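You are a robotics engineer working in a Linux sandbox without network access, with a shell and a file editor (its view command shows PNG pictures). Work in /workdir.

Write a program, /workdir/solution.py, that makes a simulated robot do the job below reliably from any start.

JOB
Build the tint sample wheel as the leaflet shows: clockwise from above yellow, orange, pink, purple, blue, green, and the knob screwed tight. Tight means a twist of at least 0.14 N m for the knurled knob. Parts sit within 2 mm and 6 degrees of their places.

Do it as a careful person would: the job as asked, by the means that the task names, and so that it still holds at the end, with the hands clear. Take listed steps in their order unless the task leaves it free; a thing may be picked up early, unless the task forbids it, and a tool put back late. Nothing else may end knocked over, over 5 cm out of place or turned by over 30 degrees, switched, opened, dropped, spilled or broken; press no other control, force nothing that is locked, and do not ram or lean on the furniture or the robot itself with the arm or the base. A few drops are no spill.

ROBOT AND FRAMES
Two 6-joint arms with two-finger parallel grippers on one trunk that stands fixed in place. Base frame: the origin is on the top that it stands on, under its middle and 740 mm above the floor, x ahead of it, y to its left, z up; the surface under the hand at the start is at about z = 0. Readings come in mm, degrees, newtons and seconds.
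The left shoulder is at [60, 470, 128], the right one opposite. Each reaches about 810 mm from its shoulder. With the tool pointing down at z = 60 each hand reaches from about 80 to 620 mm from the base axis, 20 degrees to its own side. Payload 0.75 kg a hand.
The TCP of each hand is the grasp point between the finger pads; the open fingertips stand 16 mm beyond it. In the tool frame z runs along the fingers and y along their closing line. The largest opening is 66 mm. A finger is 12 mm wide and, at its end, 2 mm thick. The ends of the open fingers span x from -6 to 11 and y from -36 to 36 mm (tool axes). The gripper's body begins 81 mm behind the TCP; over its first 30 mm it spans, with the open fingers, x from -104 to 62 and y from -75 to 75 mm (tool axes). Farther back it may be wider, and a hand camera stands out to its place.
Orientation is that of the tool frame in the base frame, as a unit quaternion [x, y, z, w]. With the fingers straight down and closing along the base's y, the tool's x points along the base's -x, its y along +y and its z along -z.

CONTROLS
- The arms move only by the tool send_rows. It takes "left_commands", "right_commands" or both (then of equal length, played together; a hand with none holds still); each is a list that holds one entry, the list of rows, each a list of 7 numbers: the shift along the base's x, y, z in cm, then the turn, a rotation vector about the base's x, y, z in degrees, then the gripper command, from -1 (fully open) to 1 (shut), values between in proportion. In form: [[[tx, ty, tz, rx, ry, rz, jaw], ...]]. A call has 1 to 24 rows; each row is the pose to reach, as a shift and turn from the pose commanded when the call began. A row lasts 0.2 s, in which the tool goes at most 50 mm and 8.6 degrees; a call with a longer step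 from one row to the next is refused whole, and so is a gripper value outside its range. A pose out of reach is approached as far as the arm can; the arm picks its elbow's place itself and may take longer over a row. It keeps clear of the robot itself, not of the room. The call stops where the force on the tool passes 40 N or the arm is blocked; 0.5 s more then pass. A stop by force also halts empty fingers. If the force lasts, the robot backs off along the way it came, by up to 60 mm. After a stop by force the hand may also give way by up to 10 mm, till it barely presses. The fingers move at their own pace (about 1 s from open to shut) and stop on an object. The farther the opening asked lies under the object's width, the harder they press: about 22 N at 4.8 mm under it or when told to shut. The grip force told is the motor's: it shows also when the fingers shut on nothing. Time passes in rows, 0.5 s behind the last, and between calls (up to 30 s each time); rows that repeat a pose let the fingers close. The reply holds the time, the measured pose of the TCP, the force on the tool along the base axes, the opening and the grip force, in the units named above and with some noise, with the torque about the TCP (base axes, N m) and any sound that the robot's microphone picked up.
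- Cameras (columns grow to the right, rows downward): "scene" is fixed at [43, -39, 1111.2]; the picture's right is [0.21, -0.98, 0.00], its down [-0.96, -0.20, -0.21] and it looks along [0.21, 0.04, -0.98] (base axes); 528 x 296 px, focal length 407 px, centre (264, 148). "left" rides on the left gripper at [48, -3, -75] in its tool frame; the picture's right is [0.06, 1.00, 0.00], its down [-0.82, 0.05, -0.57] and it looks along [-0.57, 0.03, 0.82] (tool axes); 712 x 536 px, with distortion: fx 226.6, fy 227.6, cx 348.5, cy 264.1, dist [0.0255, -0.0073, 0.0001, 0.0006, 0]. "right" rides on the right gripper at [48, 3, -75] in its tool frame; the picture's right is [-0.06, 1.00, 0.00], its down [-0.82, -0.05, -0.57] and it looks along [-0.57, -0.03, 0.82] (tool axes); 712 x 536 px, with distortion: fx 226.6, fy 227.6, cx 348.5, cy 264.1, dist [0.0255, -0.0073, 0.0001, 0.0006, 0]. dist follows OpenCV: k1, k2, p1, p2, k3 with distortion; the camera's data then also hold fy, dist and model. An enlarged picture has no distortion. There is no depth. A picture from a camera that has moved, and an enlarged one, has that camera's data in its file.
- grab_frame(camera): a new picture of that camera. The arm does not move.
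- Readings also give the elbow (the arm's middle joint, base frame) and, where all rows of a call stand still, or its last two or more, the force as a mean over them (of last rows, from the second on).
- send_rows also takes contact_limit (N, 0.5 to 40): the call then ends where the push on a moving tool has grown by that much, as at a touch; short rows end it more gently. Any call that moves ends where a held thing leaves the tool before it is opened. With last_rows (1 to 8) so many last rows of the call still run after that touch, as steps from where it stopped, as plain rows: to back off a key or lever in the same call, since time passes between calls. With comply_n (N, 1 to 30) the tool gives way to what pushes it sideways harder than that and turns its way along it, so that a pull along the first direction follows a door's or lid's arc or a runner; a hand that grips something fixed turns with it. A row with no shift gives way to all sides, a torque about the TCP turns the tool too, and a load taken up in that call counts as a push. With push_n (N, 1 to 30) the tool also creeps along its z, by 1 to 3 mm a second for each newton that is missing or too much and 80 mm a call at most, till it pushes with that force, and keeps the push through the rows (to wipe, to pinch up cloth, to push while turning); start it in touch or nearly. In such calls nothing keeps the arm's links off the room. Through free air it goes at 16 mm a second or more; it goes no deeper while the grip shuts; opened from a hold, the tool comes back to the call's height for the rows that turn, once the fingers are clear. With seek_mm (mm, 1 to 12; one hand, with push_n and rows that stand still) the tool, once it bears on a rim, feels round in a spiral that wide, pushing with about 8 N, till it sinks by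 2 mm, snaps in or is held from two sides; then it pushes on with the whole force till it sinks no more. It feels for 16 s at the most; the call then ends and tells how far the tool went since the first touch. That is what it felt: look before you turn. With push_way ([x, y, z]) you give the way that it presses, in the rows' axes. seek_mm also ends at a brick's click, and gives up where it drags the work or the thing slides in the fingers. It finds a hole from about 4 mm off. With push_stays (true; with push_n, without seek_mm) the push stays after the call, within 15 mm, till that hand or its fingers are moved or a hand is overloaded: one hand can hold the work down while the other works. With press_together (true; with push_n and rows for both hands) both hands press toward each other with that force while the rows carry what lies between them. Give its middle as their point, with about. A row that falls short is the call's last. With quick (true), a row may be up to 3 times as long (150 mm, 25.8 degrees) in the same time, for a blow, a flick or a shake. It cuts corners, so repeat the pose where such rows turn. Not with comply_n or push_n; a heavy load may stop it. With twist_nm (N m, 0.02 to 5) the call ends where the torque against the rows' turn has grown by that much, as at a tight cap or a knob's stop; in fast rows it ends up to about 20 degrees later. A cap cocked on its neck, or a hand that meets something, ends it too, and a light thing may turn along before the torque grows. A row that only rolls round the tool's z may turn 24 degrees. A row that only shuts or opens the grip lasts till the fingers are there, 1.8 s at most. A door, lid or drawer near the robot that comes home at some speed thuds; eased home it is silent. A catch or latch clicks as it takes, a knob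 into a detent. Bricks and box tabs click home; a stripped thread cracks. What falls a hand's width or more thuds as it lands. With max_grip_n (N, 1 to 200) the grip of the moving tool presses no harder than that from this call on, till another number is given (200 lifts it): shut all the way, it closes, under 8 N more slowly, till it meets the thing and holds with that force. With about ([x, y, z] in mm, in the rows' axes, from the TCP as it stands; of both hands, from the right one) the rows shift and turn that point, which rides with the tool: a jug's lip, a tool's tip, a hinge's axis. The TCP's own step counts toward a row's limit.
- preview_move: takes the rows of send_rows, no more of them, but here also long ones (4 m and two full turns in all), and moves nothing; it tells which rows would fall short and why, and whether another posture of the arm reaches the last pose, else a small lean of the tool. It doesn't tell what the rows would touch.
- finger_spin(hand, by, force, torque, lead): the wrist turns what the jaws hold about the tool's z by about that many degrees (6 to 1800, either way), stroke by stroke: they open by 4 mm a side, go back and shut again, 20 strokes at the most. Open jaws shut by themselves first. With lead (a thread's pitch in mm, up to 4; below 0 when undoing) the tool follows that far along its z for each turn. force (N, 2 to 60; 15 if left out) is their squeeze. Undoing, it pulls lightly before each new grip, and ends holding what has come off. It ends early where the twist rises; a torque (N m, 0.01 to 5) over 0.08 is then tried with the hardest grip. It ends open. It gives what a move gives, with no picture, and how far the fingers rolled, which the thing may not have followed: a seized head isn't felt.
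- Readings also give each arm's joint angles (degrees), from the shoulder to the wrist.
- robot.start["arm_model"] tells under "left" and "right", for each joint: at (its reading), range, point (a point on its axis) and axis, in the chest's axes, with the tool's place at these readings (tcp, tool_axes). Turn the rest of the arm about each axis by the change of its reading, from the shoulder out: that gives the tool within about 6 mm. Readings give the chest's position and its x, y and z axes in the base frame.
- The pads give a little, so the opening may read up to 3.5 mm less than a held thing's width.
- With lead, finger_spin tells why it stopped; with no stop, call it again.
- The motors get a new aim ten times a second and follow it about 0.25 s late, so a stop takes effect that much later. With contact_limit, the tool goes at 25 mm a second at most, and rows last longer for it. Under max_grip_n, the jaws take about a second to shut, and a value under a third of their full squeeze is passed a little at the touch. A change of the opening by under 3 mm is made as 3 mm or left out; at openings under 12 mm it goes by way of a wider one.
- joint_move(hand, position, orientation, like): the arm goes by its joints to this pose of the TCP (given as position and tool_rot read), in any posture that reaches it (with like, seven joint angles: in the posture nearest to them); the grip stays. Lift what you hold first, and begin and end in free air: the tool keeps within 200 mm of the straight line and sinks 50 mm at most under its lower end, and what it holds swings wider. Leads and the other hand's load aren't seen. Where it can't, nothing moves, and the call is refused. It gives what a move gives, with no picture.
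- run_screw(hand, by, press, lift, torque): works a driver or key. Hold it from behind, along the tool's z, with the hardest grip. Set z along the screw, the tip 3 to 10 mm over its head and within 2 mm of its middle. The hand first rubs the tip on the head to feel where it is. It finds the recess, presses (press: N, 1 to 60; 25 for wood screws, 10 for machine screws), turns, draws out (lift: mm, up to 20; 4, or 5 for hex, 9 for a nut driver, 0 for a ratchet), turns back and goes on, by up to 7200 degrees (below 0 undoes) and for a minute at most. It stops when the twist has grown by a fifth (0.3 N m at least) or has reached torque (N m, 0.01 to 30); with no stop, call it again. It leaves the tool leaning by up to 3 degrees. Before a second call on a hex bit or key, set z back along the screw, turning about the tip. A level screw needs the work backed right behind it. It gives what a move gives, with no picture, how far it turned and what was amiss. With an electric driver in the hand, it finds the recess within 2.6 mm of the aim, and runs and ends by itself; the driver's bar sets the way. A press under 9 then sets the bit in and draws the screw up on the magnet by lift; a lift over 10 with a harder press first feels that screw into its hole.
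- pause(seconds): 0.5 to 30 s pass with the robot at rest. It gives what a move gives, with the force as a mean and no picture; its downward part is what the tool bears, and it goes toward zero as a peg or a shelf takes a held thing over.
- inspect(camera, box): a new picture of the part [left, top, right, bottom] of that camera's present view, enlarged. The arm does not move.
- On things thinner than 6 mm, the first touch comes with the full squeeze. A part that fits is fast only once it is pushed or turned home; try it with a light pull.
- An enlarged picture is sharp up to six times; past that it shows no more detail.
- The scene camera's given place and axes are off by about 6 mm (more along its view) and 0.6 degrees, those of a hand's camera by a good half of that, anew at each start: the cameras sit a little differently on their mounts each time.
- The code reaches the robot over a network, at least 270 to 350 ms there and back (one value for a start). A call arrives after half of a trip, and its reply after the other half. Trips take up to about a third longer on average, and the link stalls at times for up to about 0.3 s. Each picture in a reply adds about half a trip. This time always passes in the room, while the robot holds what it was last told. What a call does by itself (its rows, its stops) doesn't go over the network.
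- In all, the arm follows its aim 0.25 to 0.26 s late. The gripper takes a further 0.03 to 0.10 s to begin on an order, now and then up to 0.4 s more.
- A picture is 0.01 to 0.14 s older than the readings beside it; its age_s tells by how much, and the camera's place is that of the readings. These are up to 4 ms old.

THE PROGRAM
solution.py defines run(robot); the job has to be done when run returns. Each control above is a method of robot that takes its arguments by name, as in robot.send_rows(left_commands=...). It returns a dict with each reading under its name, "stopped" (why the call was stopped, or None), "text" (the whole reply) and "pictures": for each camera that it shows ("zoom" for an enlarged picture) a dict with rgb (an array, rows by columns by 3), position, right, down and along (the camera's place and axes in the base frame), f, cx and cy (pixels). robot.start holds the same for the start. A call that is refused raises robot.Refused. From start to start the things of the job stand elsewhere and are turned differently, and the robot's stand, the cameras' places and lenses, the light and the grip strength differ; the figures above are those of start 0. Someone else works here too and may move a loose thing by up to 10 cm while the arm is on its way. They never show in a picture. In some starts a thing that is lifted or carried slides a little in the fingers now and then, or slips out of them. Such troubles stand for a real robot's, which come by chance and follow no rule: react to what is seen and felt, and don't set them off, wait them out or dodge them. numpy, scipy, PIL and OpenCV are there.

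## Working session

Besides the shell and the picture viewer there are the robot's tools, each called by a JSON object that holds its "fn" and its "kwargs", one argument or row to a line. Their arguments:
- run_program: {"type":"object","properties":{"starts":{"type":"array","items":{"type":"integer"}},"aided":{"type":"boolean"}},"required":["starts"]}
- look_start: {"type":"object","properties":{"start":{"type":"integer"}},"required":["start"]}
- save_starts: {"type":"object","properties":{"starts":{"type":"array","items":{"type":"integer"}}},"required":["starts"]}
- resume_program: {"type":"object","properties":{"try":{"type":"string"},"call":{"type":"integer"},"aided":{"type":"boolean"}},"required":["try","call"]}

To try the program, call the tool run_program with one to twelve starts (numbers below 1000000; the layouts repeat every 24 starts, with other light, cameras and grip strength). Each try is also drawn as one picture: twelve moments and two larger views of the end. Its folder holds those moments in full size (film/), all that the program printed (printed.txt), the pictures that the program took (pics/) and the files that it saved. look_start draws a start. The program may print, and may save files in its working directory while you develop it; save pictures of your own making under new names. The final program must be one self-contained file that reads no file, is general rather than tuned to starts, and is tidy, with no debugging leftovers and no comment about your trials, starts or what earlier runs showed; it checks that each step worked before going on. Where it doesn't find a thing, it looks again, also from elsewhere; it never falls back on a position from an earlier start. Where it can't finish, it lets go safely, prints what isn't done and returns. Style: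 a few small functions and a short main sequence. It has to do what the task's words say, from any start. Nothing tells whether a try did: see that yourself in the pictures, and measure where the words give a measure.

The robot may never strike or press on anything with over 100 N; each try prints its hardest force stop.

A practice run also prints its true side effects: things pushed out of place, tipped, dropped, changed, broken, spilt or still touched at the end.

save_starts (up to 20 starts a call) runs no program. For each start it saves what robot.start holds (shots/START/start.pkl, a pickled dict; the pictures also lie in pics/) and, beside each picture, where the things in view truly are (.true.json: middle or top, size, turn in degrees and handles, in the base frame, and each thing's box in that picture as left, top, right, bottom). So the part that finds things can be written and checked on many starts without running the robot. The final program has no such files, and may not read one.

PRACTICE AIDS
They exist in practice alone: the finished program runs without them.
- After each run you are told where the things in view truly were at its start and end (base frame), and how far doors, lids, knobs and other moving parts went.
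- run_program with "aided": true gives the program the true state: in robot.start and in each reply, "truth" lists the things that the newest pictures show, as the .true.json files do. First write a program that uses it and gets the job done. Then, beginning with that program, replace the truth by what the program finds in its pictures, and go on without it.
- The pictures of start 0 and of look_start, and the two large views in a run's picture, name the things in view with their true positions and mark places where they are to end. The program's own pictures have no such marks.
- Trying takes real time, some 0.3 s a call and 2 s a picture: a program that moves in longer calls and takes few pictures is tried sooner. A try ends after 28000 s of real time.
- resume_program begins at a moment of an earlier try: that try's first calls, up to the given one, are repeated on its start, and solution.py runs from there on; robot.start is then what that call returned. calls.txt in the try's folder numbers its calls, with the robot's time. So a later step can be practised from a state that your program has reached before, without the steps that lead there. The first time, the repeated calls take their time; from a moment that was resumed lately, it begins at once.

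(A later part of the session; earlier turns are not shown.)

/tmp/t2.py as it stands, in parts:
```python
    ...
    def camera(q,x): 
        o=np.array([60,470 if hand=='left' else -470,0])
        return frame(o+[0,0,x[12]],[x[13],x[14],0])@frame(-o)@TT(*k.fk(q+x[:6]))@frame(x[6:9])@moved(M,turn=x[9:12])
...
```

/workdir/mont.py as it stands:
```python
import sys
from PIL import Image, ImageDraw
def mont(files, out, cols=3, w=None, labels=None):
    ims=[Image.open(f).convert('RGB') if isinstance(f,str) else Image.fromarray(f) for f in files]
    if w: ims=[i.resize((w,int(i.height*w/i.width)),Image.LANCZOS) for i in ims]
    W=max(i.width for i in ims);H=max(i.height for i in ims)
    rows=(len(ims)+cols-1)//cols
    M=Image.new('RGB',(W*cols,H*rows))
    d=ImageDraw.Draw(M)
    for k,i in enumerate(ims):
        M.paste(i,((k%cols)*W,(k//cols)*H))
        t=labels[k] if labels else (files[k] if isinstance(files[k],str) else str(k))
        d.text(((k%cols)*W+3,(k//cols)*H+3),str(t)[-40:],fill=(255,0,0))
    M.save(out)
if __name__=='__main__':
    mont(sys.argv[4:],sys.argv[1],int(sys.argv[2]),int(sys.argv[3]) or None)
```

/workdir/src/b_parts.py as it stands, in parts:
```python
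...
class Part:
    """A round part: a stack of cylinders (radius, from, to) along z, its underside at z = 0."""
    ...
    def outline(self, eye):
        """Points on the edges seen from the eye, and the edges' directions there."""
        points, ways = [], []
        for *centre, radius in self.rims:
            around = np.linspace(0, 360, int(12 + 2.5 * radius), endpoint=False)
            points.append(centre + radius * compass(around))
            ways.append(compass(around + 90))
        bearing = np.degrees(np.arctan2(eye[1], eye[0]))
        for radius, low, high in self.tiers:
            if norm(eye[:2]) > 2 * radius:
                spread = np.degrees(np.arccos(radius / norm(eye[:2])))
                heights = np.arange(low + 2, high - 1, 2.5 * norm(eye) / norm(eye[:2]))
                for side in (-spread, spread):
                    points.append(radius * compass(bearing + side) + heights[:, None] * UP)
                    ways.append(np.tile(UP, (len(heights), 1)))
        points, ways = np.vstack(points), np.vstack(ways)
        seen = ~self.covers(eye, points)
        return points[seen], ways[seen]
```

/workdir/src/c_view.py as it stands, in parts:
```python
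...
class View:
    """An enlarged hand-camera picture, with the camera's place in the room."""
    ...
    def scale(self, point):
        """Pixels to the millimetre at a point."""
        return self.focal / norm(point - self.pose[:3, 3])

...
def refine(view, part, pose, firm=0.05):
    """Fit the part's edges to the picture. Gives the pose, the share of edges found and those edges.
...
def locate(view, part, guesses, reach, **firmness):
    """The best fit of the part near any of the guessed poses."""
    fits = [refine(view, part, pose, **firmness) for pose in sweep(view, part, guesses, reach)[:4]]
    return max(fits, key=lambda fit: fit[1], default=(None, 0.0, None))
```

View /workdir/start0/pics/000_scene.png

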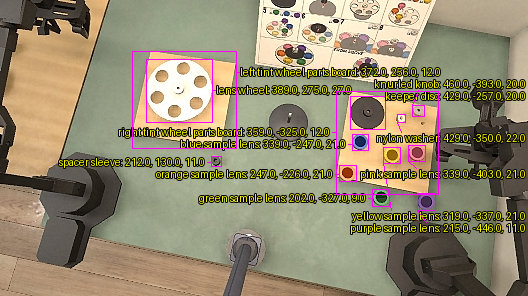

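```bash
cd /workdir && ls runs/005_start0 runs/005_start0/* | head -80; cat dev/vis_test.py dev/e2.py; ls shots/0 shots/0/pics; cat shots/0/pics/000_scene.true.json | head -60
```

```text
runs/005_start0/calls.txt
runs/005_start0/d.pkl
runs/005_start0/film.png
runs/005_start0/printed.txt
runs/005_start0/solution.py

runs/005_start0:
calls.txt
d.pkl
film
film.png
pics
printed.txt
solution.py

runs/005_start0/film:
00_0s.png
01_7s.png
02_19s.png
03_25s.png
04_32s.png
05_38s.png
06_48s.png
07_54s.png
08_59s.png
09_67s.png
10_79s.png
11_79s.png

runs/005_start0/pics:
000_left.json
000_left.png
000_right.json
000_right.png
000_scene.json
000_scene.png
002_left.json
002_left.png
003_zoom.json
003_zoom.png
006_left.json
006_left.png
007_zoom.json
007_zoom.png
011_left.json
011_left.png
012_zoom.json
012_zoom.png
014_left.json
014_left.png
015_zoom.json
015_zoom.png
019_left.json
019_left.png
020_zoom.json
020_zoom.png
023_left.json
023_left.png
024_zoom.json
024_zoom.png
029_right.json
029_right.png
030_zoom.json
030_zoom.png
033_right.json
033_right.png
034_zoom.json
034_zoom.png
037_right.json
037_right.png
039_zoom.json
039_zoom.png
041_right.json
041_right.png
042_zoom.json
042_zoom.png
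046_right.json
046_right.png
047_zoom.json
047_zoom.png
exec(open('/workdir/src/a_geometry.py').read())
from scipy.spatial.transform import Rotation
import pickle,glob,sys,time
from mont import mont
np.set_printoptions(precision=2,suppress=True,linewidth=200)
def campose(a):
    return a.p+a.R@np.array([48,0,-75.])
def proj(pic,P):
    P=np.atleast_2d(P)-pic['position']
    x,y,z=P@pic['right'],P@pic['down'],P@pic['along']
    x,y=x/z,y/z
    if 'dist' in pic:
        r2=x*x+y*y;k=pic['dist'];s=1+k[0]*r2+k[1]*r2*r2;x,y=x*s,y*s
    return np.c_[pic['f']*x+pic['cx'],pic.get('fy',pic['f'])*y+pic['cy']]
def run(robot):
    A={'left':Arm(robot,'left'),'right':Arm(robot,'right')}
    T={t['name']:np.array(t['centre']) for t in robot.start['truth']}
    T['foot']=np.array([359,-45,45.]);T['post']=np.array([359,-45,80.])
    D=[]
    def shot(hand,name,rad,cam,R):
        a=A[hand]
        a.line(np.array(cam)-R@np.array([48,0,-75.]),R,hold=2)
        g=robot.grab_frame(camera=hand)['pictures'][hand]
        u=proj(g,T[name])[0];h=rad*226/np.dot(T[name]-g['position'],g['along'])+22
        b=[int(max(0,u[0]-h*1.33)),int(max(0,u[1]-h)),int(min(712,u[0]+h*1.33)),int(min(536,u[1]+h))]
        z=robot.inspect(camera=hand,box=b)['pictures']['zoom']
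        D.append((name,g,z))
    for n,hand,rad,back in [('spacer sleeve','left',20,70),('lens wheel','left',30,120)]:
        c=T[n]
        shot(hand,n,rad,[c[0]-20,c[1],160],down())
        shot(hand,n,rad,[c[0]-back,c[1]+10,90],down(0,-35))
        A[hand].line(A[hand].cp+[0,0,100])
    shot('left','foot',60,[230,-20,70],down(-10,-45))
    shot('left','post',15,[260,-25,110],down(-10,-45))
    A['left'].line(A['left'].cp+[0,0,150]);A['left'].line([330,400,250],down())
    for n,hand,rad,back in [('blue sample lens','right',28,70),('keeper disc','right',45,90),('nylon washer','right',15,70),('knurled knob','right',18,70),('green sample lens','right',28,60),('purple sample lens','right',28,60)]:
        c=T[n]
        shot(hand,n,rad,[c[0]-20,c[1],150],down())
        shot(hand,n,rad,[c[0]-back,c[1],85],down(0,-35))
        A[hand].line(A[hand].cp+[0,0,80])
    pickle.dump(D,open('d.pkl','wb'))
shots/0:
pics
start.pkl

shots/0/pics:
000_left.json
000_left.png
000_left.true.json
000_right.json
000_right.png
000_right.true.json
000_scene.json
000_scene.png
000_scene.true.json
{"time_s": 0.0, "things": [{"name": "spacer sleeve", "centre": [212.0, 130.0, 11.0], "size": [24.0, 24.0, 22.0], "yaw": -64.0, "tilt": 0, "foot_top_z": [0.0, 22.0], "box": [211, 156, 221, 166]}, {"name": "lens wheel", "centre": [389.0, 275.0, 27.0], "size": [184.0, 184.0, 18.0], "yaw": -87.0, "tilt": 0, "foot_top_z": [18.0, 36.0], "box": [146, 59, 212, 122]}, {"name": "yellow sample lens", "centre": [319.0, -337.0, 21.0], "size": [43.0, 43.0, 17.0], "yaw": 28.0, "tilt": 0, "foot_top_z": [12.0, 29.0], "box": [383, 147, 400, 163]}, {"name": "orange sample lens", "centre": [247.0, -226.0, 21.0], "size": [43.0, 43.0, 17.0], "yaw": -56.0, "tilt": 0, "foot_top_z": [12.0, 29.0], "box": [339, 165, 356, 181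]}, {"name": "pink sample lens", "centre": [339.0, -403.0, 21.0], "size": [43.0, 43.0, 17.0], "yaw": -90.0, "tilt": 0, "foot_top_z": [12.0, 29.0], "box": [408, 145, 425, 161]}, {"name": "purple sample lens", "centre": [215.0, -446.0, 11.0], "size": [43.0, 43.0, 17.0], "yaw": 19.0, "tilt": 10, "foot_top_z": [-2.0, 24.0], "box": [417, 193, 435, 210]}, {"name": "blue sample lens", "centre": [339.0, -247.0, 21.0], "size": [43.0, 43.0, 17.0], "yaw": -90.0, "tilt": 0, "foot_top_z": [12.0, 29.0], "box": [352, 134, 368, 150]}, {"name": "green sample lens", "centre": [202.0, -327.0, 9.0], "size": [43.0, 43.0, 17.0], "yaw": 89.0, "tilt": 0, "foot_top_z": [0.0, 17.0], "box": [372, 189, 389, 206]}, {"name": "keeper disc", "centre": [429.0, -257.0, 20.0], "size": [96.0, 96.0, 16.0], "yaw": -90.0, "tilt": 0, "foot_top_z": [12.0, 28.0], "box": [350, 96, 385, 129]}, {"name": "nylon washer", "centre": [429.0, -350.0, 22.0], "size": [22.0, 22.0, 5.0], "yaw": -90.0, "tilt": 0, "foot_top_z": [19.0, 24.0], "box": [397, 114, 405, 122]}, {"name": "knurled knob", "centre": [460.0, -393.0, 20.0], "size": [28.0, 28.0, 15.0], "yaw": -22.0, "tilt": 0, "foot_top_z": [12.0, 27.0], "box": [412, 105, 424, 116]}, {"name": "right tint wheel parts board", "centre": [359.0, -325.0, 12.0], "size": [250.0, 250.0, 23.0], "yaw": -90.0, "tilt": 0, "foot_top_z": [0.0, 23.0], "box": [336, 91, 438, 194]}, {"name": "left tint wheel parts board", "centre": [372.0, 256.0, 12.0], "size": [250.0, 250.0, 24.0], "yaw": -87.0, "tilt": 0, "foot_top_z": [0.0, 24.0], "box": [132, 51, 236, 148]}]}
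```

```bash
cd /workdir && python3 -c "
import pickle
from mont import mont
D=pickle.load(open('runs/005_start0/d.pkl','rb'))
print([d[0] for d in D])
mont([d[2]['rgb'] for d in D[:6]],'/tmp/a.png',3,600)
mont([d[2]['rgb'] for d in D[6:15]],'/tmp/b.png',3,600)
"
```

```text
['spacer sleeve', 'spacer sleeve', 'lens wheel', 'lens wheel', 'foot', 'post', 'blue sample lens', 'blue sample lens', 'keeper disc', 'keeper disc', 'nylon washer', 'nylon washer', 'knurled knob', 'knurled knob', 'green sample lens', 'green sample lens', 'purple sample lens', 'purple sample lens']
```

View /tmp/a.png

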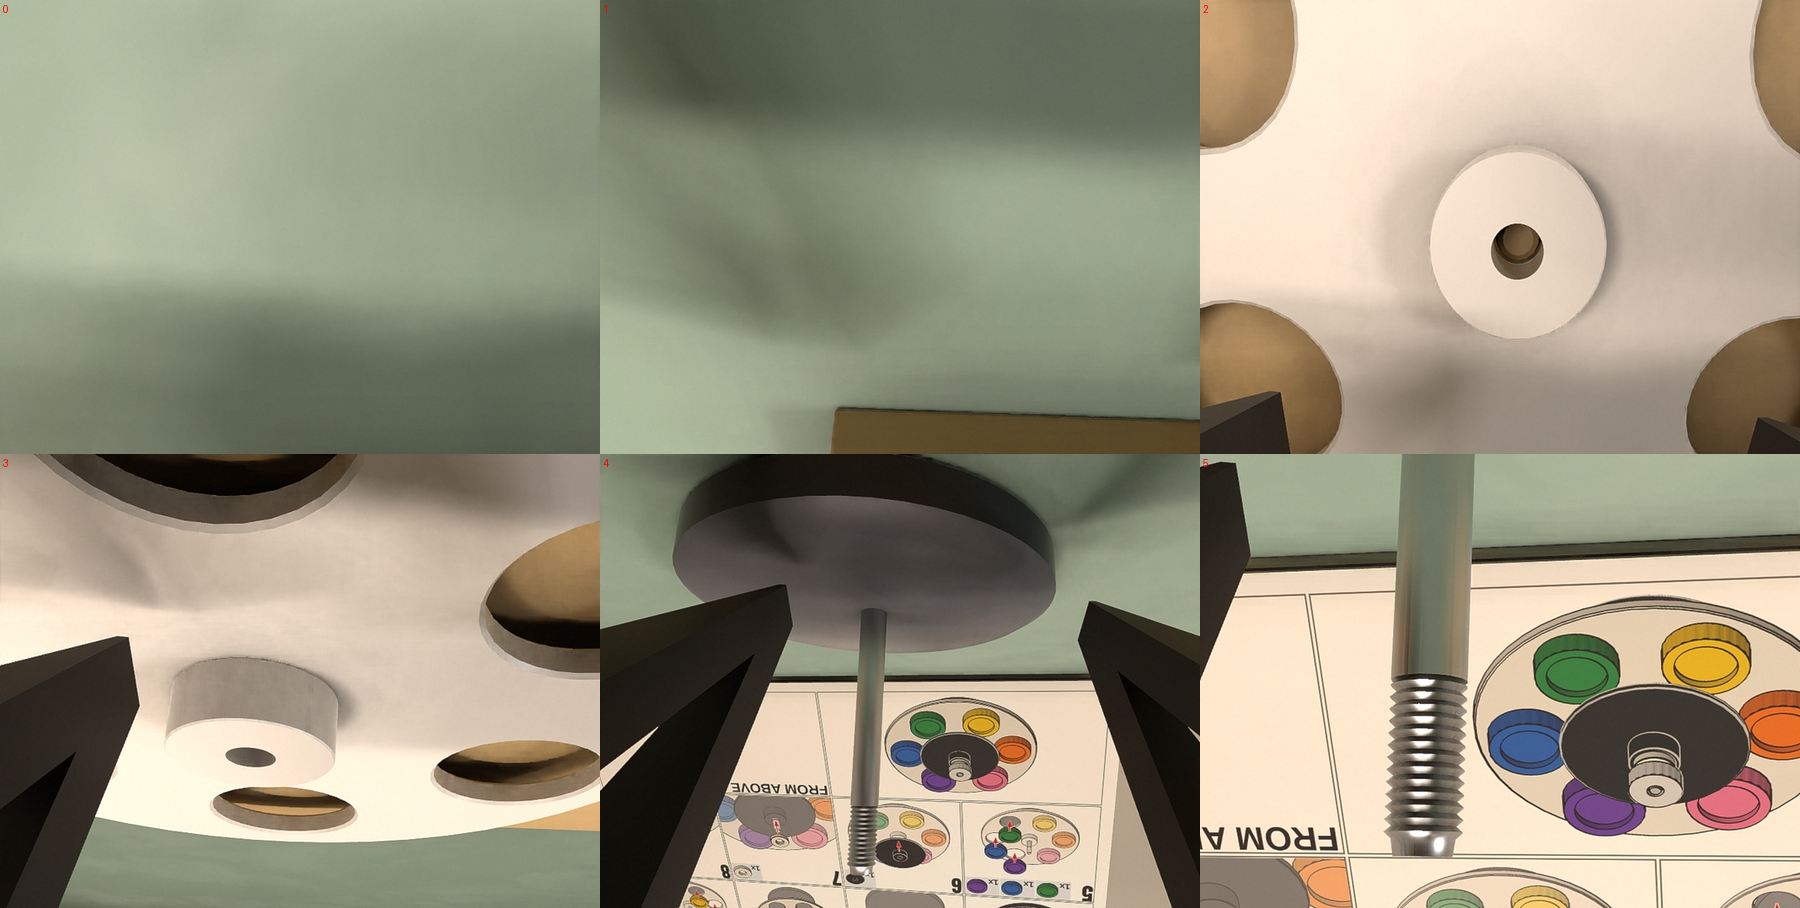

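View /tmp/b.png

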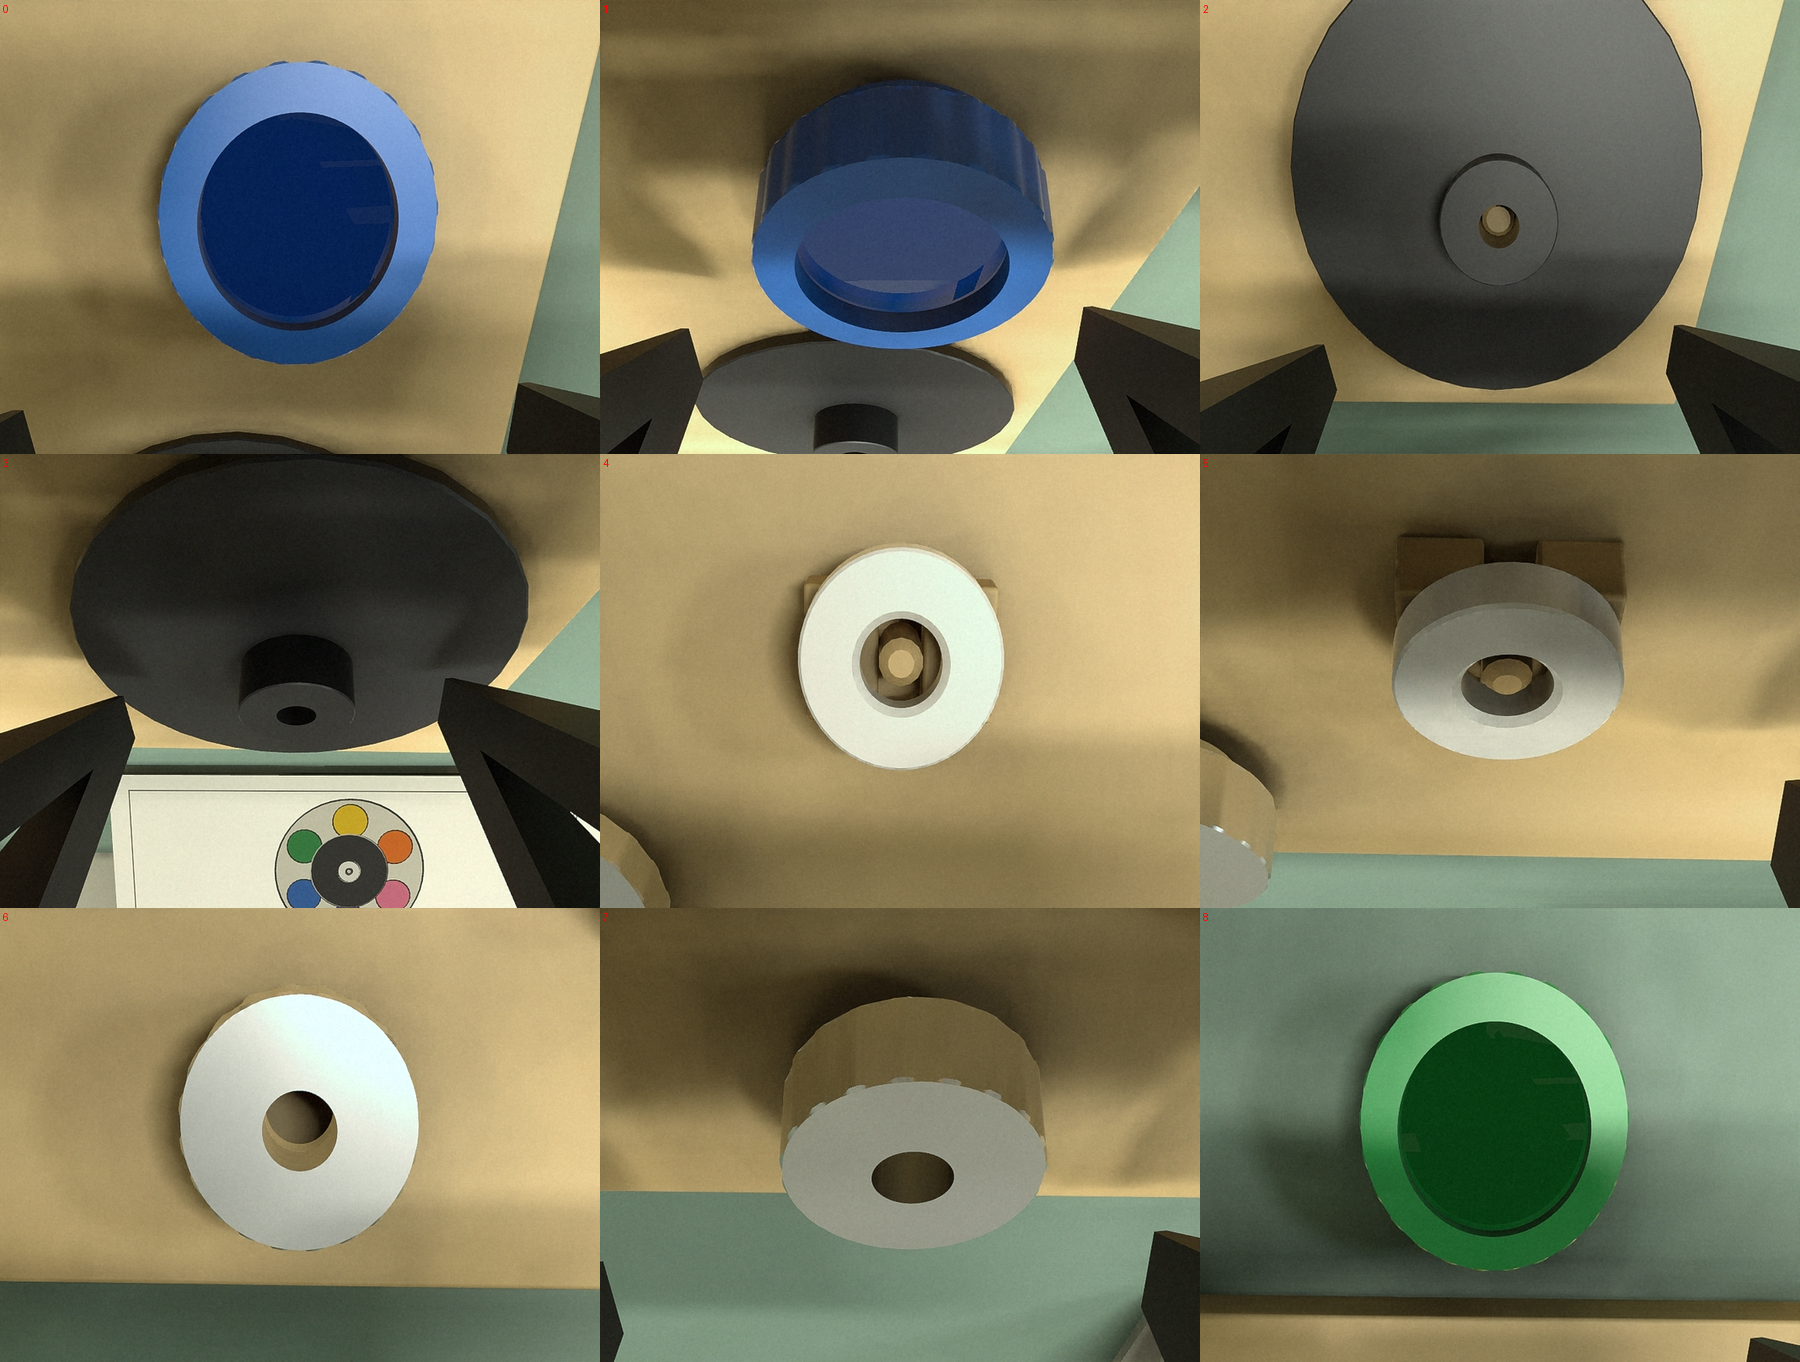

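```bash
cd /workdir && cat /tmp/t.py; python3 /tmp/t2.py 2>&1 | grep -E "geom|FIT"; python3 -c "
import pickle,numpy as np
for s in range(12):
    st=pickle.load(open(f'shots/{s}/start.pkl','rb'))
    print(st['chest position'],st['chest axes'][0],st['left_position'],st['right_position'],st['left_tool_rot'],st['pictures']['left']['f'],st['pictures']['left']['cx'])
print(st['arm_model']['left']); print({k:v for k,v in st['pictures']['left'].items() if k!='rgb'}); print(st.keys())
"
```

```text
exec(open('dev/vis_test.py').read())
for f in ('b_parts','c_view'): exec(open(f'src/{f}.py').read())
D,S=pickle.load(open('runs/008_start0/d.pkl','rb'))
def cam(z):
    T=np.eye(4);T[:3,:3]=Rotation.from_matrix(np.c_[z['right'],z['down'],z['along']]).as_matrix();T[:3,3]=z['position'];return T
foot=Part('foot',[(55,0,10),(4,10,88)],0)
ims=[];OUT=[]
for h,tag,r,z in D:
    if tag!='foot': continue
    t0=time.time()
    v=View(z,cam(z))
    pose,q,E=locate(v,foot,[frame([359,-45,zz]) for zz in range(-9,15,3)],30)
    print(h,gap(frame([359,-45,0]),pose),round(q,2),round(time.time()-t0,2))
    OUT.append((h,r,z,pose,E))
    im=z['rgb'].copy()
    for u in v.pixels(apply(pose,v.outline(foot,pose)[0])): cv2.circle(im,tuple(int(x) for x in u.round()),1,(255,0,0),-1)
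    for u in E[2]: cv2.circle(im,tuple(int(x) for x in u.round()),2,(0,255,0),-1)
    ims.append(im)
mont([ims[i] for i in(0,2,11,13,16,24)],'/tmp/a.png',3,600)
pickle.dump(OUT,open('/tmp/foot.pkl','wb'))
left [-0.62 -0.78  0.33  2.68  0.19 -1.43] [-2.   -1.73  5.88 -0.1   0.3   0.07] [-2.04  0.11  0.53 -2.5  -3.56] geom [-0.11 -0.05  0.07  0.09]
FIT [ 1.18  0.19 -0.7 ] [ 0.54  0.11 -0.56  0.29  0.31 -0.4  -0.34 -0.  ]
right [ 0.01 -0.55 -0.07  0.6  -0.56 -5.17] [-3.35 -0.86  6.29 -0.31  0.21 -0.05] [-0.95 -0.22  0.41  1.96  1.41] geom [ 0.32  0.01  0.18 -0.51]
FIT [-0.59  0.31 -0.69] [-0.43  0.83  0.54  0.58 -0.66 -0.75  0.63 -0.63]
[0.1, 0.3, 128.0] [1.0, 0.0004, 0.0] [395.7, 471.8, 278.7] [278.0, -395.2, 285.8] [-0.001, 1.0, -0.001, -0.01] 226.6 348.5
[0.0, 0.1, 128.0] [1.0, 0.0004, 0.0] [395.6, 468.4, 260.9] [278.8, -372.9, 268.8] [0.0, 1.0, 0.001, -0.01] 226.6 348.5
[0.1, -0.2, 127.9] [1.0, 0.0004, 0.0] [287.1, -3.1, 209.5] [313.6, -356.1, 294.4] [0.004, 1.0, 0.01, -0.005] 226.6 348.5
[0.1, -0.0, 128.0] [1.0, 0.0004, 0.0] [394.3, 471.1, 202.0] [337.7, -443.0, 330.5] [0.001, 1.0, 0.0, -0.01] 226.6 348.5
[0.1, 0.0, 128.1] [1.0, 0.0004, 0.0] [395.3, 469.9, 236.3] [333.3, -482.7, 243.4] [0.004, 1.0, 0.002, -0.009] 226.6 348.5
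[-0.1, 0.1, 128.2] [1.0, 0.0004, 0.0] [396.0, 468.8, 269.3] [279.7, -393.5, 276.5] [-0.001, 1.0, 0.001, -0.01] 226.6 348.5
[0.1, 0.1, 127.9] [1.0, 0.0, 0.0] [287.6, -0.9, 210.0] [292.3, -391.1, 246.7] [0.004, 1.0, 0.011, -0.005] 226.6 348.5
[0.0, 0.2, 127.9] [1.0, 0.0004, 0.0] [396.0, 469.6, 283.1] [282.4, -390.0, 290.1] [0.003, 1.0, 0.001, -0.01] 226.6 348.5
[0.0, -0.1, 127.9] [1.0, 0.0004, 0.0] [287.6, -8.2, 211.3] [347.6, -441.9, 296.7] [0.003, 1.0, 0.008, -0.004] 226.6 348.5
[-0.0, -0.0, 128.1] [1.0, 0.0, 0.0] [396.4, 469.9, 289.2] [288.4, -303.9, 296.7] [0.003, 1.0, 0.0, -0.01] 226.6 348.5
[-0.1, 0.0, 128.0] [1.0, 0.0004, 0.0] [394.7, 470.4, 202.3] [291.3, -334.4, 323.0] [0.003, 1.0, 0.001, -0.009] 226.6 348.5
[-0.1, -0.2, 128.0] [1.0, 0.0, 0.0] [394.3, 470.5, 201.5] [289.3, -302.7, 329.8] [0.003, 1.0, 0.002, -0.01] 226.6 348.5
{'at': [0.02, -3.7, 0.0, 99.41, -0.16, 85.54, -0.3], 'range': [[-175.0, 175.0], [-104.0, 70.0], [0.0, 0.0], [2.0, 178.0], [-175.0, 175.0], [-105.0, 126.0], [-175.0, 175.0]], 'point': [[60.0, 470.0, -48.0], [60.0, 470.0, 0.0], [60.0, 470.0, 0.0], [100.0, 470.0, 303.3], [299.1, 469.9, 283.4], [398.6, 469.9, 273.4], [396.3, 470.2, 168.7]], 'axis': [[0.0, 0.0, -1.0], [0.0003, 1.0, 0.0], [0.0, 0.0, 0.0], [0.0003, 1.0, 0.0], [-0.995, 0.0003, 0.0995], [0.0006, 1.0, 0.0028], [0.0218, -0.0028, 0.9998]], 'slides': [False, False, False, False, False, False, False], 'tcp': [394.3, 470.4, 73.7], 'tool_axes': [[-0.9998, 0.005, 0.021], [0.0051, 1.0, 0.0027], [-0.021, 0.0028, -0.9998]]}
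{'position': array([347.6, 467.7, 278.3]), 'right': array([-0.0548,  0.9985,  0.004 ]), 'down': array([0.8281, 0.0432, 0.5588]), 'along': array([ 0.5578,  0.034 , -0.8292]), 'f': 226.6, 'cx': 348.5, 'cy': 264.1, 'fy': 227.6, 'dist': array([ 0.0255, -0.0073,  0.0001,  0.0006,  0.    ]), 'model': 'radial', 'age_s': 0.115}
dict_keys(['stopped', 'text', 't', 'left_position', 'left_tool_rot', 'left_force', 'left_moment', 'left_width', 'left_grasp_force', 'left_joint angles', 'left_elbow', 'right_position', 'right_tool_rot', 'right_force', 'right_moment', 'right_width', 'right_grasp_force', 'right_joint angles', 'right_elbow', 'chest position', 'chest axes', 'pictures', 'arm_model'])
```

```bash
cd /workdir && cat > src/a_geometry.py <<'EOF'
import cv2
import numpy as np
from numpy.linalg import inv
from scipy.optimize import least_squares
from scipy.spatial.transform import Rotation

UP = np.array([0.0, 0.0, 1.0])


class Trouble(Exception):
    """A step did not work out."""


# ---------------------------------------------------------------- geometry
# A pose is a 4 x 4 matrix; lengths are in mm and angles in degrees.

def frame(shift=(0, 0, 0), turn=(0, 0, 0)):
    pose = np.eye(4)
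    pose[:3, :3] = cv2.Rodrigues(np.radians(np.asarray(turn, float)))[0]
    pose[:3, 3] = shift
    return pose


def from_axes(origin, axes):
    return frame(origin, Rotation.from_matrix(np.transpose(axes)).as_rotvec(degrees=True))


def gap(start, end):
    """Shift and turn from one pose to another, along the base axes."""
    turn = cv2.Rodrigues(end[:3, :3] @ start[:3, :3].T)[0].ravel()
    return np.concatenate([end[:3, 3] - start[:3, 3], np.degrees(turn)])


def moved(pose, shift=(0, 0, 0), turn=(0, 0, 0)):
    """The pose shifted along the base axes and turned about its own origin."""
    return at(frame(turn=turn) @ pose, pose[:3, 3] + shift)


def at(pose, point):
    pose = pose.copy()
    pose[:3, 3] = point
    return pose


def apply(pose, points):
    return np.asarray(points, float) @ pose[:3, :3].T + pose[:3, 3]


def norm(vectors):
    return np.linalg.norm(vectors, axis=-1)


def angle(a, b):
    return np.degrees(np.arctan2(norm(np.cross(a, b)), np.dot(a, b)))


def swing(a, b):
    """The shortest turn that takes direction a to direction b."""
    axis = np.cross(a, b)
    return axis / max(norm(axis), 1e-9) * angle(a, b)


def compass(degrees):
    rad = np.radians(degrees)
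    return np.stack([np.cos(rad), np.sin(rad), 0 * rad], -1)


def bearing(vector):
    return np.degrees(np.arctan2(vector[1], vector[0]))


def pointing(point, yaw, lean=0):
    """Fingers down at a point, the camera looking towards yaw, the fingers leaning that way."""
    return frame(point, (0, 0, yaw)) @ frame(turn=(0, 180 - lean, 0))


EOF
cat > src/d_arm.py <<'EOF'
# ---------------------------------------------------------------- the arms

JOINTS = [0, 1, 3, 4, 5, 6]
SLACK = np.array([0.33, 0.7, 0.3, 0.25, 0.25, 0.35])  # how far friction keeps each joint behind its aim


class Arm:
    """An arm with its hand and camera. Its poses are the readings put right by self.errors."""

    def __init__(self, robot, hand):
        self.robot, self.hand = robot, hand
        model, chest = robot.start["arm_model"][hand], np.array(robot.start["chest position"])
        self.zero, self.limits, self.axes, self.pivots = (
            np.array(model[key], float)[JOINTS] for key in ("at", "range", "axis", "point"))
        self.axes /= norm(self.axes)[:, None]
        self.pivots += chest
        self.shoulder = self.pivots[1]
        self.home = from_axes(model["tcp"] + chest, model["tool_axes"])
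        self.errors = np.zeros(15)  # of the six joints, the camera's mount (6) and the stand (height, two tilts)
        self.lag, self.jaw, self.load = np.zeros(6), -1.0, None
        self.read(robot.start)
        self.lens = robot.start["pictures"][hand]
        self.mount = inv(self.chain(self.joints)[0]) @ camera_pose(self.lens)

    def read(self, reply):
        self.width = reply[self.hand + "_width"]
        turn = Rotation.from_quat(reply[self.hand + "_tool_rot"]).as_rotvec(degrees=True)
        rough = np.array(reply[self.hand + "_joint angles"])[JOINTS]
        self.joints = self.solve(frame(reply[self.hand + "_position"], turn), rough)
        return reply

    def chain(self, joints):
        """The pose that the motors would report at these joint angles, and its Jacobian."""
        pose, axes, pivots = np.eye(4), [], []
        for axis, pivot, turn in zip(self.axes, self.pivots, joints - self.zero):
            axes.append(pose[:3, :3] @ axis)
            pivots.append(apply(pose, pivot))
            link = frame(turn=axis * turn)
            pose = pose @ at(link, pivot - apply(link, pivot))
        pose = pose @ self.home
        return pose, np.hstack([np.radians(np.cross(axes, pose[:3, 3] - pivots)), axes]).T

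    def solve(self, goal, joints):
        for _ in range(25):
            pose, slope = self.chain(joints)
            miss = gap(pose, goal)
            if abs(miss).max() < 0.005:
                break
            change = np.linalg.solve(slope.T @ slope + 0.002 * np.eye(6), slope.T @ miss)
            joints = joints + change / max(1, abs(change).max() / 25)
        return joints

    @property
    def stand(self):
        return frame(self.shoulder + self.errors[12] * UP, [*self.errors[13:15], 0]) @ frame(-self.shoulder)

    @property
    def eye(self):
        """The camera's pose in the tool's frame."""
        return moved(self.mount, self.errors[6:9], self.errors[9:12])

    @property
    def tool(self):
        return self.tool_at(self.joints)

    def tool_at(self, joints):
        return self.stand @ self.chain(joints + self.errors[:6])[0]

    def joints_for(self, pose, near=None):
        """Joint angles for a pose, elbow up and wrist bent down unless others are near; None if out of reach."""
        goal = inv(self.stand) @ pose
        if near is None:
            way = bearing(apply(pose, [0, 0, -200]) - self.shoulder)
            near = np.array([-way, 0, 95, 0, 80, (bearing(-pose[:3, 0]) - way + 180) % 360 - 180])
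        joints = self.solve(goal, near + self.errors[:6])
        if abs(gap(self.chain(joints)[0], goal)).max() < 0.05:
            return joints - self.errors[:6]

    def play(self, path, **options):
        """Move through a list of joint angles, making up for the friction where a joint turns back."""
        start, first, lag = self.chain(self.joints + self.lag)[0], self.joints, self.lag
        rows = []
        for before, joints in zip([first, *path], path):
            way = np.sign(joints - before) * (abs(joints - before) > 0.004)
            lag = np.where(way != 0, way * np.maximum(way * lag, 0.7 * SLACK), lag)
            step = gap(start, self.chain(joints + lag)[0])
            rows.append([*(step[:3] / 10).tolist(), *step[3:].tolist(), self.jaw])
        reply = self.read(self.robot.send_rows(**{self.hand + "_commands": [rows]}, **options))
        slid = (abs(self.joints - first) > 0.08) & (np.sign(self.joints - first) == np.sign(lag))
        self.lag = np.where(slid, np.sign(lag) * SLACK, np.clip(lag + path[-1] - self.joints, -SLACK, SLACK))
        return reply

    def route(self, pose, pace):
        """Joint angles along a straight line to the pose, easing in and out."""
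        start, first, last = self.tool, self.joints, self.joints_for(pose)
        if last is None:
            raise Trouble("a pose is out of reach")
        length = max(norm(gap(start, pose)[:3]) / pace, abs(last - first).max() / 6, norm(gap(start, pose)[3:]) / 6)
        for count in range(int(1.4 * length) + 1, 200, 3):
            path = []
            for share in 0.5 - 0.5 * np.cos(np.linspace(0, np.pi, count + 1)[1:]):
                blend = first + share * (last - first)
                joints = self.joints_for(at(self.tool_at(blend), start[:3, 3] + share * gap(start, pose)[:3]), blend)
                path.append(blend if joints is None else joints)
            poses = [start] + [self.tool_at(joints) for joints in path]
            if all(norm(step[:3]) < 38 and norm(step[3:]) < 6.5 for step in map(gap, poses, poses[1:])):
                return path
        raise Trouble("there is no smooth way to a pose")

    def go(self, pose, pace=35):
        path = self.route(pose, pace)
        for leg in np.array_split(path + path[-1:], len(path) // 22 + 1):
            if self.play(leg)["stopped"]:
                raise Trouble("the arm met something")

    def settle(self, pose, within=1.0):
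        for _ in range(5):
            if norm(gap(self.tool, pose)[:3]) > within:
                self.go(pose)

    def open_to(self, width):
        self.jaw = float(np.clip(1 - width / 33, -1, 1))
        self.play([self.joints] * 2)

    def look(self, point, radius):
        """An enlarged picture of what lies within a radius of a point."""
        local = apply(inv(self.tool @ self.eye), point + radius * np.vstack([np.eye(3), -np.eye(3)]) * [1, 1, 0.5])
        size = np.array(self.lens["rgb"].shape[1::-1])
        pixels = self.lens["f"] * local[:, :2] / np.maximum(local[:, 2:], 20) + [self.lens["cx"], self.lens["cy"]]
        half = np.minimum(max((np.ptp(pixels, axis=0) / size).max() * 1.1, 1 / 6), 1) * size / 2
        middle = np.clip((pixels.min(0) + pixels.max(0)) / 2, half, size - half)
        box = [int(value) for value in (*(middle - half), *(middle + half))]
        picture = self.read(self.robot.inspect(camera=self.hand, box=box))["pictures"]["zoom"]
        joints = self.solve(camera_pose(picture) @ inv(self.mount), self.joints)
        view = View(picture, self.tool_at(joints) @ self.eye, self.screen())
        view.joints = joints
        return view

    def screen(self):
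        """A test for points that the fingers hide from the camera as the hand stands now."""
        into_tool, eye, half = inv(self.tool), self.eye[:3, 3], self.width / 2

        def hidden(points):
            ray = apply(into_tool, points) - eye
            share = (np.sign(ray[..., 1]) * half - eye[1]) / (ray[..., 1] + 1e-9)
            x, back = eye[0] + share * ray[..., 0], 17 - eye[2] - share * ray[..., 2]
            return (share < 1) & (back > 0) & (x < 10 + 0.42 * back) & (x > -4 - 0.3 * back)
        return hidden


def camera_pose(picture):
    return from_axes(picture["position"], [picture["right"], picture["down"], picture["along"]])


EOF
cat > build.py <<'EOF'
import sys,glob
src=''.join(open(f).read().rstrip('\n')+'\n\n\n' for f in sorted(glob.glob('/workdir/src/*.py'))).rstrip('\n')+'\n'
for f in sys.argv[1:]: src+='\n\n'+open(f).read()
open('/workdir/solution.py','w').write(src)
compile(src,'solution.py','exec')
print(len(src.splitlines()),'lines')
EOF
cat > dev/vis_test.py <<'EOF'
import pickle,glob,sys,time
for _f in sorted(glob.glob('/workdir/src/*.py')): exec(compile(open(_f).read(),_f,'exec'))
from mont import mont
np.set_printoptions(precision=2,suppress=True,linewidth=200)
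class FakeRobot:
    def __init__(s,n): s.start=pickle.load(open(f'/workdir/shots/{n}/start.pkl','rb'))
def draw(view,part,pose,E=None,im=None,col=(255,0,0)):
    im=view.rgb.copy() if im is None else im
    if pose is not None:
        for u in view.pixels(apply(pose,view.outline(part,pose)[0])): cv2.circle(im,tuple(int(x) for x in u.round()),1,col,-1)
    if E is not None:
        for u in E[2]: cv2.circle(im,tuple(int(x) for x in u.round()),2,(0,255,0),-1)
    return im
EOF
cat > /tmp/t.py <<'EOF'
exec(open('dev/vis_test.py').read())
for h in('left','right'):
    a=Arm(FakeRobot(0),h);print(a.joints,a.zero,a.shoulder,gap(frame(),a.mount))
    for yaw in(0,60,-60,120,-120):
        t=time.time();p=pointing([300,200 if h=='left' else -200,100],yaw,10);q=a.joints_for(p);print(yaw,q,time.time()-t);t=time.time();print(len(a.route(p,35)),time.time()-t)
EOF
python3 /tmp/t.py
```

```text
[ -0.32  -3.05  83.92   0.12 100.32  -0.23] [ -0.34  -2.95  83.79   0.1  100.35  -0.31] [ 60.1 470.3 128. ] [ 47.43  -3.06 -75.56 -28.09 -26.51  83.64]
0 [ 52.79   1.76 113.79  -9.27  58.73  57.16] 0.0012171268463134766
14 0.019785165786743164
60 [ 53.46   7.68 106.05  -9.68  70.53 116.98] 0.0011265277862548828
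28 0.037371158599853516
-60 [ 47.2   -0.29 116.32   2.71  54.29 -14.24] 0.0011470317840576172
15 0.020933151245117188
120 [ 49.43  11.41 100.85  -1.86  77.53 169.94] 0.0011191368103027344
40 0.05291867256164551
-120 [ 43.07   3.94 111.    10.88  63.2  -81.74] 0.0011470317840576172
32 0.07950353622436523
[ 18.98 -22.63 101.55  -0.11 102.14  19.37] [ 18.97 -22.67 101.56  -0.03 102.14  19.47] [  60.1 -469.7  128. ] [ 48.23   2.42 -74.86 -26.96 -28.55  90.3 ]
0 [ 52.71   1.67 113.89  -9.26  58.7   57.09] 0.002301931381225586
14 0.03386092185974121
60 [ 47.13  -0.37 116.41   2.72  54.28 -14.32] 0.0021314620971679688
15 0.02015972137451172
-60 [ 53.39   7.58 106.17  -9.69  70.49 116.92] 0.0026934146881103516
23 0.03122234344482422
120 [ 43.     3.86 111.1   10.88  63.19 278.2 ] 0.002501964569091797
61 0.08032822608947754
-120 [  49.36   11.3   100.99   -1.87   77.5  -190.12] 0.0029544830322265625
61 0.33245420455932617
```

```bash
cd /workdir && python3 - <<'EOF'
import re
s=open('src/d_arm.py').read()
s=s.replace("""        self.robot, self.hand = robot, hand
""","""        self.robot, self.hand, self.side = robot, hand, 1 if hand == "left" else -1
""")
s=s.replace("""            near = np.array([-way, 0, 95, 0, 80, (bearing(-pose[:3, 0]) - way + 180) % 360 - 180])
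""","""            roll = (bearing(pose[:3, 1]) - 90 - way + 180) % 360 - 180
            near = np.array([-self.side * way, 0, 95, 0, 80, self.side * roll])
""")
open('src/d_arm.py','w').write(s)
EOF
python3 /tmp/t.py | tail -10
cat > /tmp/t3.py <<'EOF'
exec(open('dev/vis_test.py').read())
O=pickle.load(open('/tmp/foot.pkl','rb'))
for hand in('left','right'):
    a=Arm(FakeRobot(0),hand);D=[o for o in O if o[0]==hand]
    G=[]
    for h,r,z,_,_ in D:
        a.read(r);G.append(inv(a.chain(a.joints)[0])@camera_pose(z))
    g=np.array([gap(a.mount,x) for x in G]);print(g.mean(0),g.std(0))
    a.mount=moved(a.mount,*g.mean(0).reshape(2,3))
    for mode in('reply','pic'):
        Q=[]
        for h,r,z,_,_ in D:
            a.read(r);Q.append(a.joints if mode=='reply' else a.solve(camera_pose(z)@inv(a.mount),a.joints))
        V=[View(z,None) for _,_,z,_,_ in D]
        def res(x):
            a.errors=x[:15];out=[]
            for d,q,v in zip(D,Q,V):
                p,n,f=d[4];v.pose=a.tool_at(q)@a.eye;v.focal=d[2]['f']*(1+x[17]/100)
                out.append(((v.pixels(p+[359+x[15],-45+x[16],0])-f)*n).sum(1)/v.scale(np.array([359,-45,0])))
            return out
        sig=np.r_[[2]*6,[4]*3,[.5]*3,3,.6,.6,20,20,1]
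        o=least_squares(lambda x:np.r_[np.concatenate(res(x))/.3,x/sig*2],np.zeros(18),loss='soft_l1')
        print(hand,mode,o.x,np.sqrt(np.mean(np.concatenate(res(o.x))**2)))
print(r['right_position'],r['right_tool_rot'],{k:v for k,v in z.items() if k!='rgb'})
EOF
python3 /tmp/t3.py
```

```text
0 [ 52.71   1.67 113.89  -9.26  58.7   57.09] 0.0010924339294433594
14 0.03273344039916992
60 [ 47.13  -0.37 116.41   2.72  54.28 -14.32] 0.0010182857513427734
15 0.017415761947631836
-60 [ 53.39   7.58 106.17  -9.69  70.49 116.92] 0.0009765625
23 0.029163360595703125
120 [ 43.     3.86 111.11  10.88  63.19 -81.8 ] 0.001087188720703125
32 0.07969188690185547
-120 [ 49.36  11.3  100.99  -1.87  77.49 169.88] 0.00113677978515625
36 0.04625201225280762
[-0.14  0.23  0.02 -0.05 -0.03 -0.  ] [0.24 0.31 0.33 0.04 0.05 0.05]
left reply [ 0.03 -0.06  0.28  2.66  0.19 -1.28 -0.57 -1.19  4.99  0.12  0.31  0.06 -1.57 -0.33 -0.03 -9.61 -5.69  0.43] 0.24254269427786365
left pic [-0.62 -1.12  0.4   2.69  0.18 -1.43 -1.87 -1.76  6.18 -0.11  0.23  0.07 -2.39  0.32  0.66 -3.71 -3.21 -0.24] 0.16803890412747735
[ 0.11  0.3   0.21  0.12  0.03 -0.06] [0.26 0.18 0.21 0.04 0.11 0.04]
right reply [ -2.77   0.02  -0.05   0.5   -0.89  -5.23  -4.09  -0.25   6.61  -0.16   0.39  -0.06   2.8    0.12   0.5   21.95 -12.87   0.36] 0.2197420992437959
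right pic [ -3.76  -0.28  -0.1    0.6   -0.57  -5.17  -3.56  -0.92   5.75  -0.33   0.34  -0.05  -0.46  -0.08   0.31  28.43 -19.74   0.33] 0.1476579942488885
[337.3, -69.8, 125.6] [-0.465, 0.885, 0.0, -0.007] {'position': array([ 308.6, -107.6,  200.8]), 'right': array([-0.79,  0.62,  0.  ]), 'down': array([0.51, 0.65, 0.57]), 'along': array([ 0.35,  0.45, -0.82]), 'f': 739.6, 'cx': 364.2, 'cy': 448.2, 'age_s': 0.035}
```

```bash
cd /workdir && cat >> src/b_parts.py <<'EOF'
class Fingers:
    """The edges at the ends of the open fingers, in the tool's frame."""
    holes = ()
    EDGES = np.array([[(-2, 33.2, 15.5), (8, 33.2, 15.5)], [(-2, 33.2, 15.5), (-4.5, 33.2, 8)],
                      [(-4.5, 33.2, 8), (-6, 33.2, -4)], [(7.9, 34.7, 15.8), (11, 38.3, 3)]])

    def outline(self, eye):
        starts, ends = np.vstack([self.EDGES, self.EDGES * [1, -1, 1]]).swapaxes(0, 1)
        return np.linspace(starts, ends, 12)[1:-1].reshape(-1, 3), np.tile(ends - starts, (10, 1))


FOOT = Part("foot", [(55, 0, 10), (4, 10, 88)], 0)

EOF
cat > src/e_calibrate.py <<'EOF'
# ---------------------------------------------------------------- calibration

def vantage(point, distance, turned):
    """The tool pose, turned like the given one, that shows a point clear of the fingers."""
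    return at(turned, point - turned[:3, :3] @ [48 - 0.1 * distance, 0, distance - 75])


def adjust(arm, sightings, fingers, foot):
    """Fit the arm's errors and the foot's place to all edges seen so far; give the place and the mean miss."""
    spread = np.r_[[2] * 6, [4] * 3, [0.5] * 3, 3, 0.6, 0.6, 30, 30]

    def misses(values):
        arm.errors, result = values[:15], []
        for view, (points, normals, found) in sightings + fingers:
            tool = arm.tool_at(view.joints)
            view.pose = tool @ arm.eye
            points = points + foot + [*values[15:], 0] if len(result) < len(sightings) else apply(tool, points)
            result.append(((view.pixels(points) - found) * normals).sum(1) / view.scale(points[0]))
        return np.concatenate(result)

    values = least_squares(lambda values: np.r_[misses(values) / 0.3, 2 * values / spread], np.r_[arm.errors, 0, 0],
                           loss="soft_l1", x_scale=spread, ftol=1e-4).x
    return foot + [*values[15:], 0], abs(misses(values)).mean()


def calibrate(arm, foot):
    """Work out the arm's errors from pictures of the foot and of its own fingertips; give the foot's place."""
    way, sightings = bearing(foot - arm.shoulder), []
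    for distance, aside, lean, roll, spin in [(250, 0, 0, 0, 0), (210, 45, 0, 0, 0), (210, 0, 0, 0, 60),
                                              (210, 0, 0, 15, 0), (210, 0, 20, 0, 0), (210, -45, 0, 0, 0),
                                              (210, 0, 0, -15, 0), (210, 0, 0, 0, -60), (210, 0, 0, 0, 0)]:
        turned = pointing(foot, way, arm.lean + lean) @ frame(turn=(roll, 0, 0)) @ frame(turn=(0, 0, spin))
        arm.go(vantage(foot + aside * compass(way + 90), distance, turned))
        doubt = 12 if len(sightings) > 2 else 30
        view = arm.look(foot, 55 + doubt)
        guesses = [frame(foot + height * UP) for height in np.arange(-doubt / 2, doubt / 2 + 1, 3)]
        _, support, edges = locate(view, FOOT, guesses, doubt)
        if support > 0.6:
            sightings.append((view, edges))
            foot, _ = adjust(arm, sightings, [], foot)
    if len(sightings) < 7:
        raise Trouble("the foot was not seen often enough")
    view = arm.look(apply(arm.tool, [0, 0, 10]), 48)
    view.screen = None
    _, support, edges = refine(view, Fingers(), arm.tool, firm=[0.05] * 3 + [30] * 3)
    foot, miss = adjust(arm, sightings, [(view, edges)] if support > 0.5 else [], foot)
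    if miss > 0.35:
        raise Trouble("the pictures of the foot disagree")
    return foot
EOF
python3 - <<'EOF'
s=open('/workdir/src/d_arm.py').read()
s=s.replace("""        self.lag, self.jaw, self.load = np.zeros(6), -1.0, None
""","""        self.lag, self.jaw, self.load = np.zeros(6), -1.0, None
        self.lean = 20 if hand == "left" else 0
""")
open('/workdir/src/d_arm.py','w').write(s)
s=open('/workdir/src/b_parts.py').read()
s=s.replace("""        bearing = np.degrees(np.arctan2(eye[1], eye[0]))
""","").replace("compass(bearing + side)","compass(bearing(eye) + side)")
open('/workdir/src/b_parts.py','w').write(s)
EOF
cat > dev/e5.py <<'EOF'
import pickle,traceback
np.set_printoptions(precision=2,suppress=True,linewidth=200)
LOG=open('log.txt','w')
def log(*a): print(*a,file=LOG,flush=True)
D=[];TAG=[''];TRUTH={}
_read=Arm.read
def read(s,r):
    for t in r.get('truth') or []: TRUTH[t['name']]=t
    s.reply=r
    return _read(s,r)
Arm.read=read
_look=Arm.look
def look(s,p,r):
    v=_look(s,p,r)
    D.append(dict(hand=s.hand,tag=TAG[0],pic=s.reply['pictures']['zoom'],joints=v.joints,read=s.joints,errors=s.errors.copy(),width=s.width,point=p,truth=dict(TRUTH)))
    return v
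Arm.look=look
_adj=adjust
def adjust(arm,s,f,foot):
    o=_adj(arm,s,f,foot);log('adjust',len(s),len(f),arm.errors,o);return o
_refine=refine
def run(robot):
    A={h:Arm(robot,h) for h in('left','right')}
    F=np.array([*TRUTH['wheel foot']['centre'][:2],0.]) if 'wheel foot' in TRUTH else np.array([334,-45,0.])
    try:
      for h in('left','right'):
        a=A[h];way=bearing(F-a.shoulder)
        TAG[0]='footover';a.go(vantage(np.array([334,-45,0.]),380,pointing(F,way,a.lean)));a.look(np.array([334,-45,0.]),150)
        if 'wheel foot' in TRUTH: F=np.array([*TRUTH['wheel foot']['centre'][:2],0.])
        TAG[0]='cal';f=calibrate(a,F);log('foot',f,F)
        for k in range(3):
            g=pointing(f+[10*k,-8*k,150],way,a.lean);a.go(moved(g,[-60*(k-1),50*a.side,20]));a.go(g);log('arrive',gap(a.tool,g))
            g=moved(g,[0,0,-25])
            for i in range(4): a.go(g);log('  settle',gap(a.tool,g))
            for i in range(5):
                J=a.chain(a.joints)[1];d=np.zeros(6);d[3:5]=np.linalg.solve(J[:2,3:5],gap(a.tool,g)[:2]);a.play([a.joints+d]*2);log('  trim',gap(a.tool,g))
            J=a.chain(a.joints)[1];d=np.zeros(6);d[1]=-8/J[2,1];p=a.joints+d;g=a.tool_at(p);a.play([p-d/2,p,p]);log('  dip',gap(a.tool,g))
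        TAG[0]='over'
        for sp in ([(190,190),(360,270)] if h=='left' else [(400,-330),(200,-330)]):
            p=np.array([*sp,0.]);a.go(vantage(p,420,pointing(p,0,0)));a.look(p,190)
        for n in (['spacer sleeve','lens wheel'] if h=='left' else ['blue sample lens','yellow sample lens','keeper disc','nylon washer','knurled knob']):
            TAG[0]=n
            if n not in TRUTH: continue
            R=TRUTH[n]['size'][0]/2
            for dist,yaw,lean in[(190,0,0),(160,0,0),(150,0,35),(160,70,-20),(170,-70,20)]:
                c=np.array(TRUTH[n]['centre']);way=bearing(c-a.shoulder)
                try: a.go(vantage(c,dist+(80 if R>60 else 0),pointing(c,way+yaw,lean)));a.look(c,R+12)
                except Trouble as e: log(n,e)
            a.go(moved(a.tool,[0,0,60]))
        a.go(pointing([330,400*a.side,250],0))
    except Exception: log(traceback.format_exc());print('EXC')
    pickle.dump((D,{h:a.mount for h,a in A.items()},{k:v for k,v in robot.start.items()}),open('d.pkl','wb'))
EOF
python3 build.py dev/e5.py
```

```text
505 lines
```

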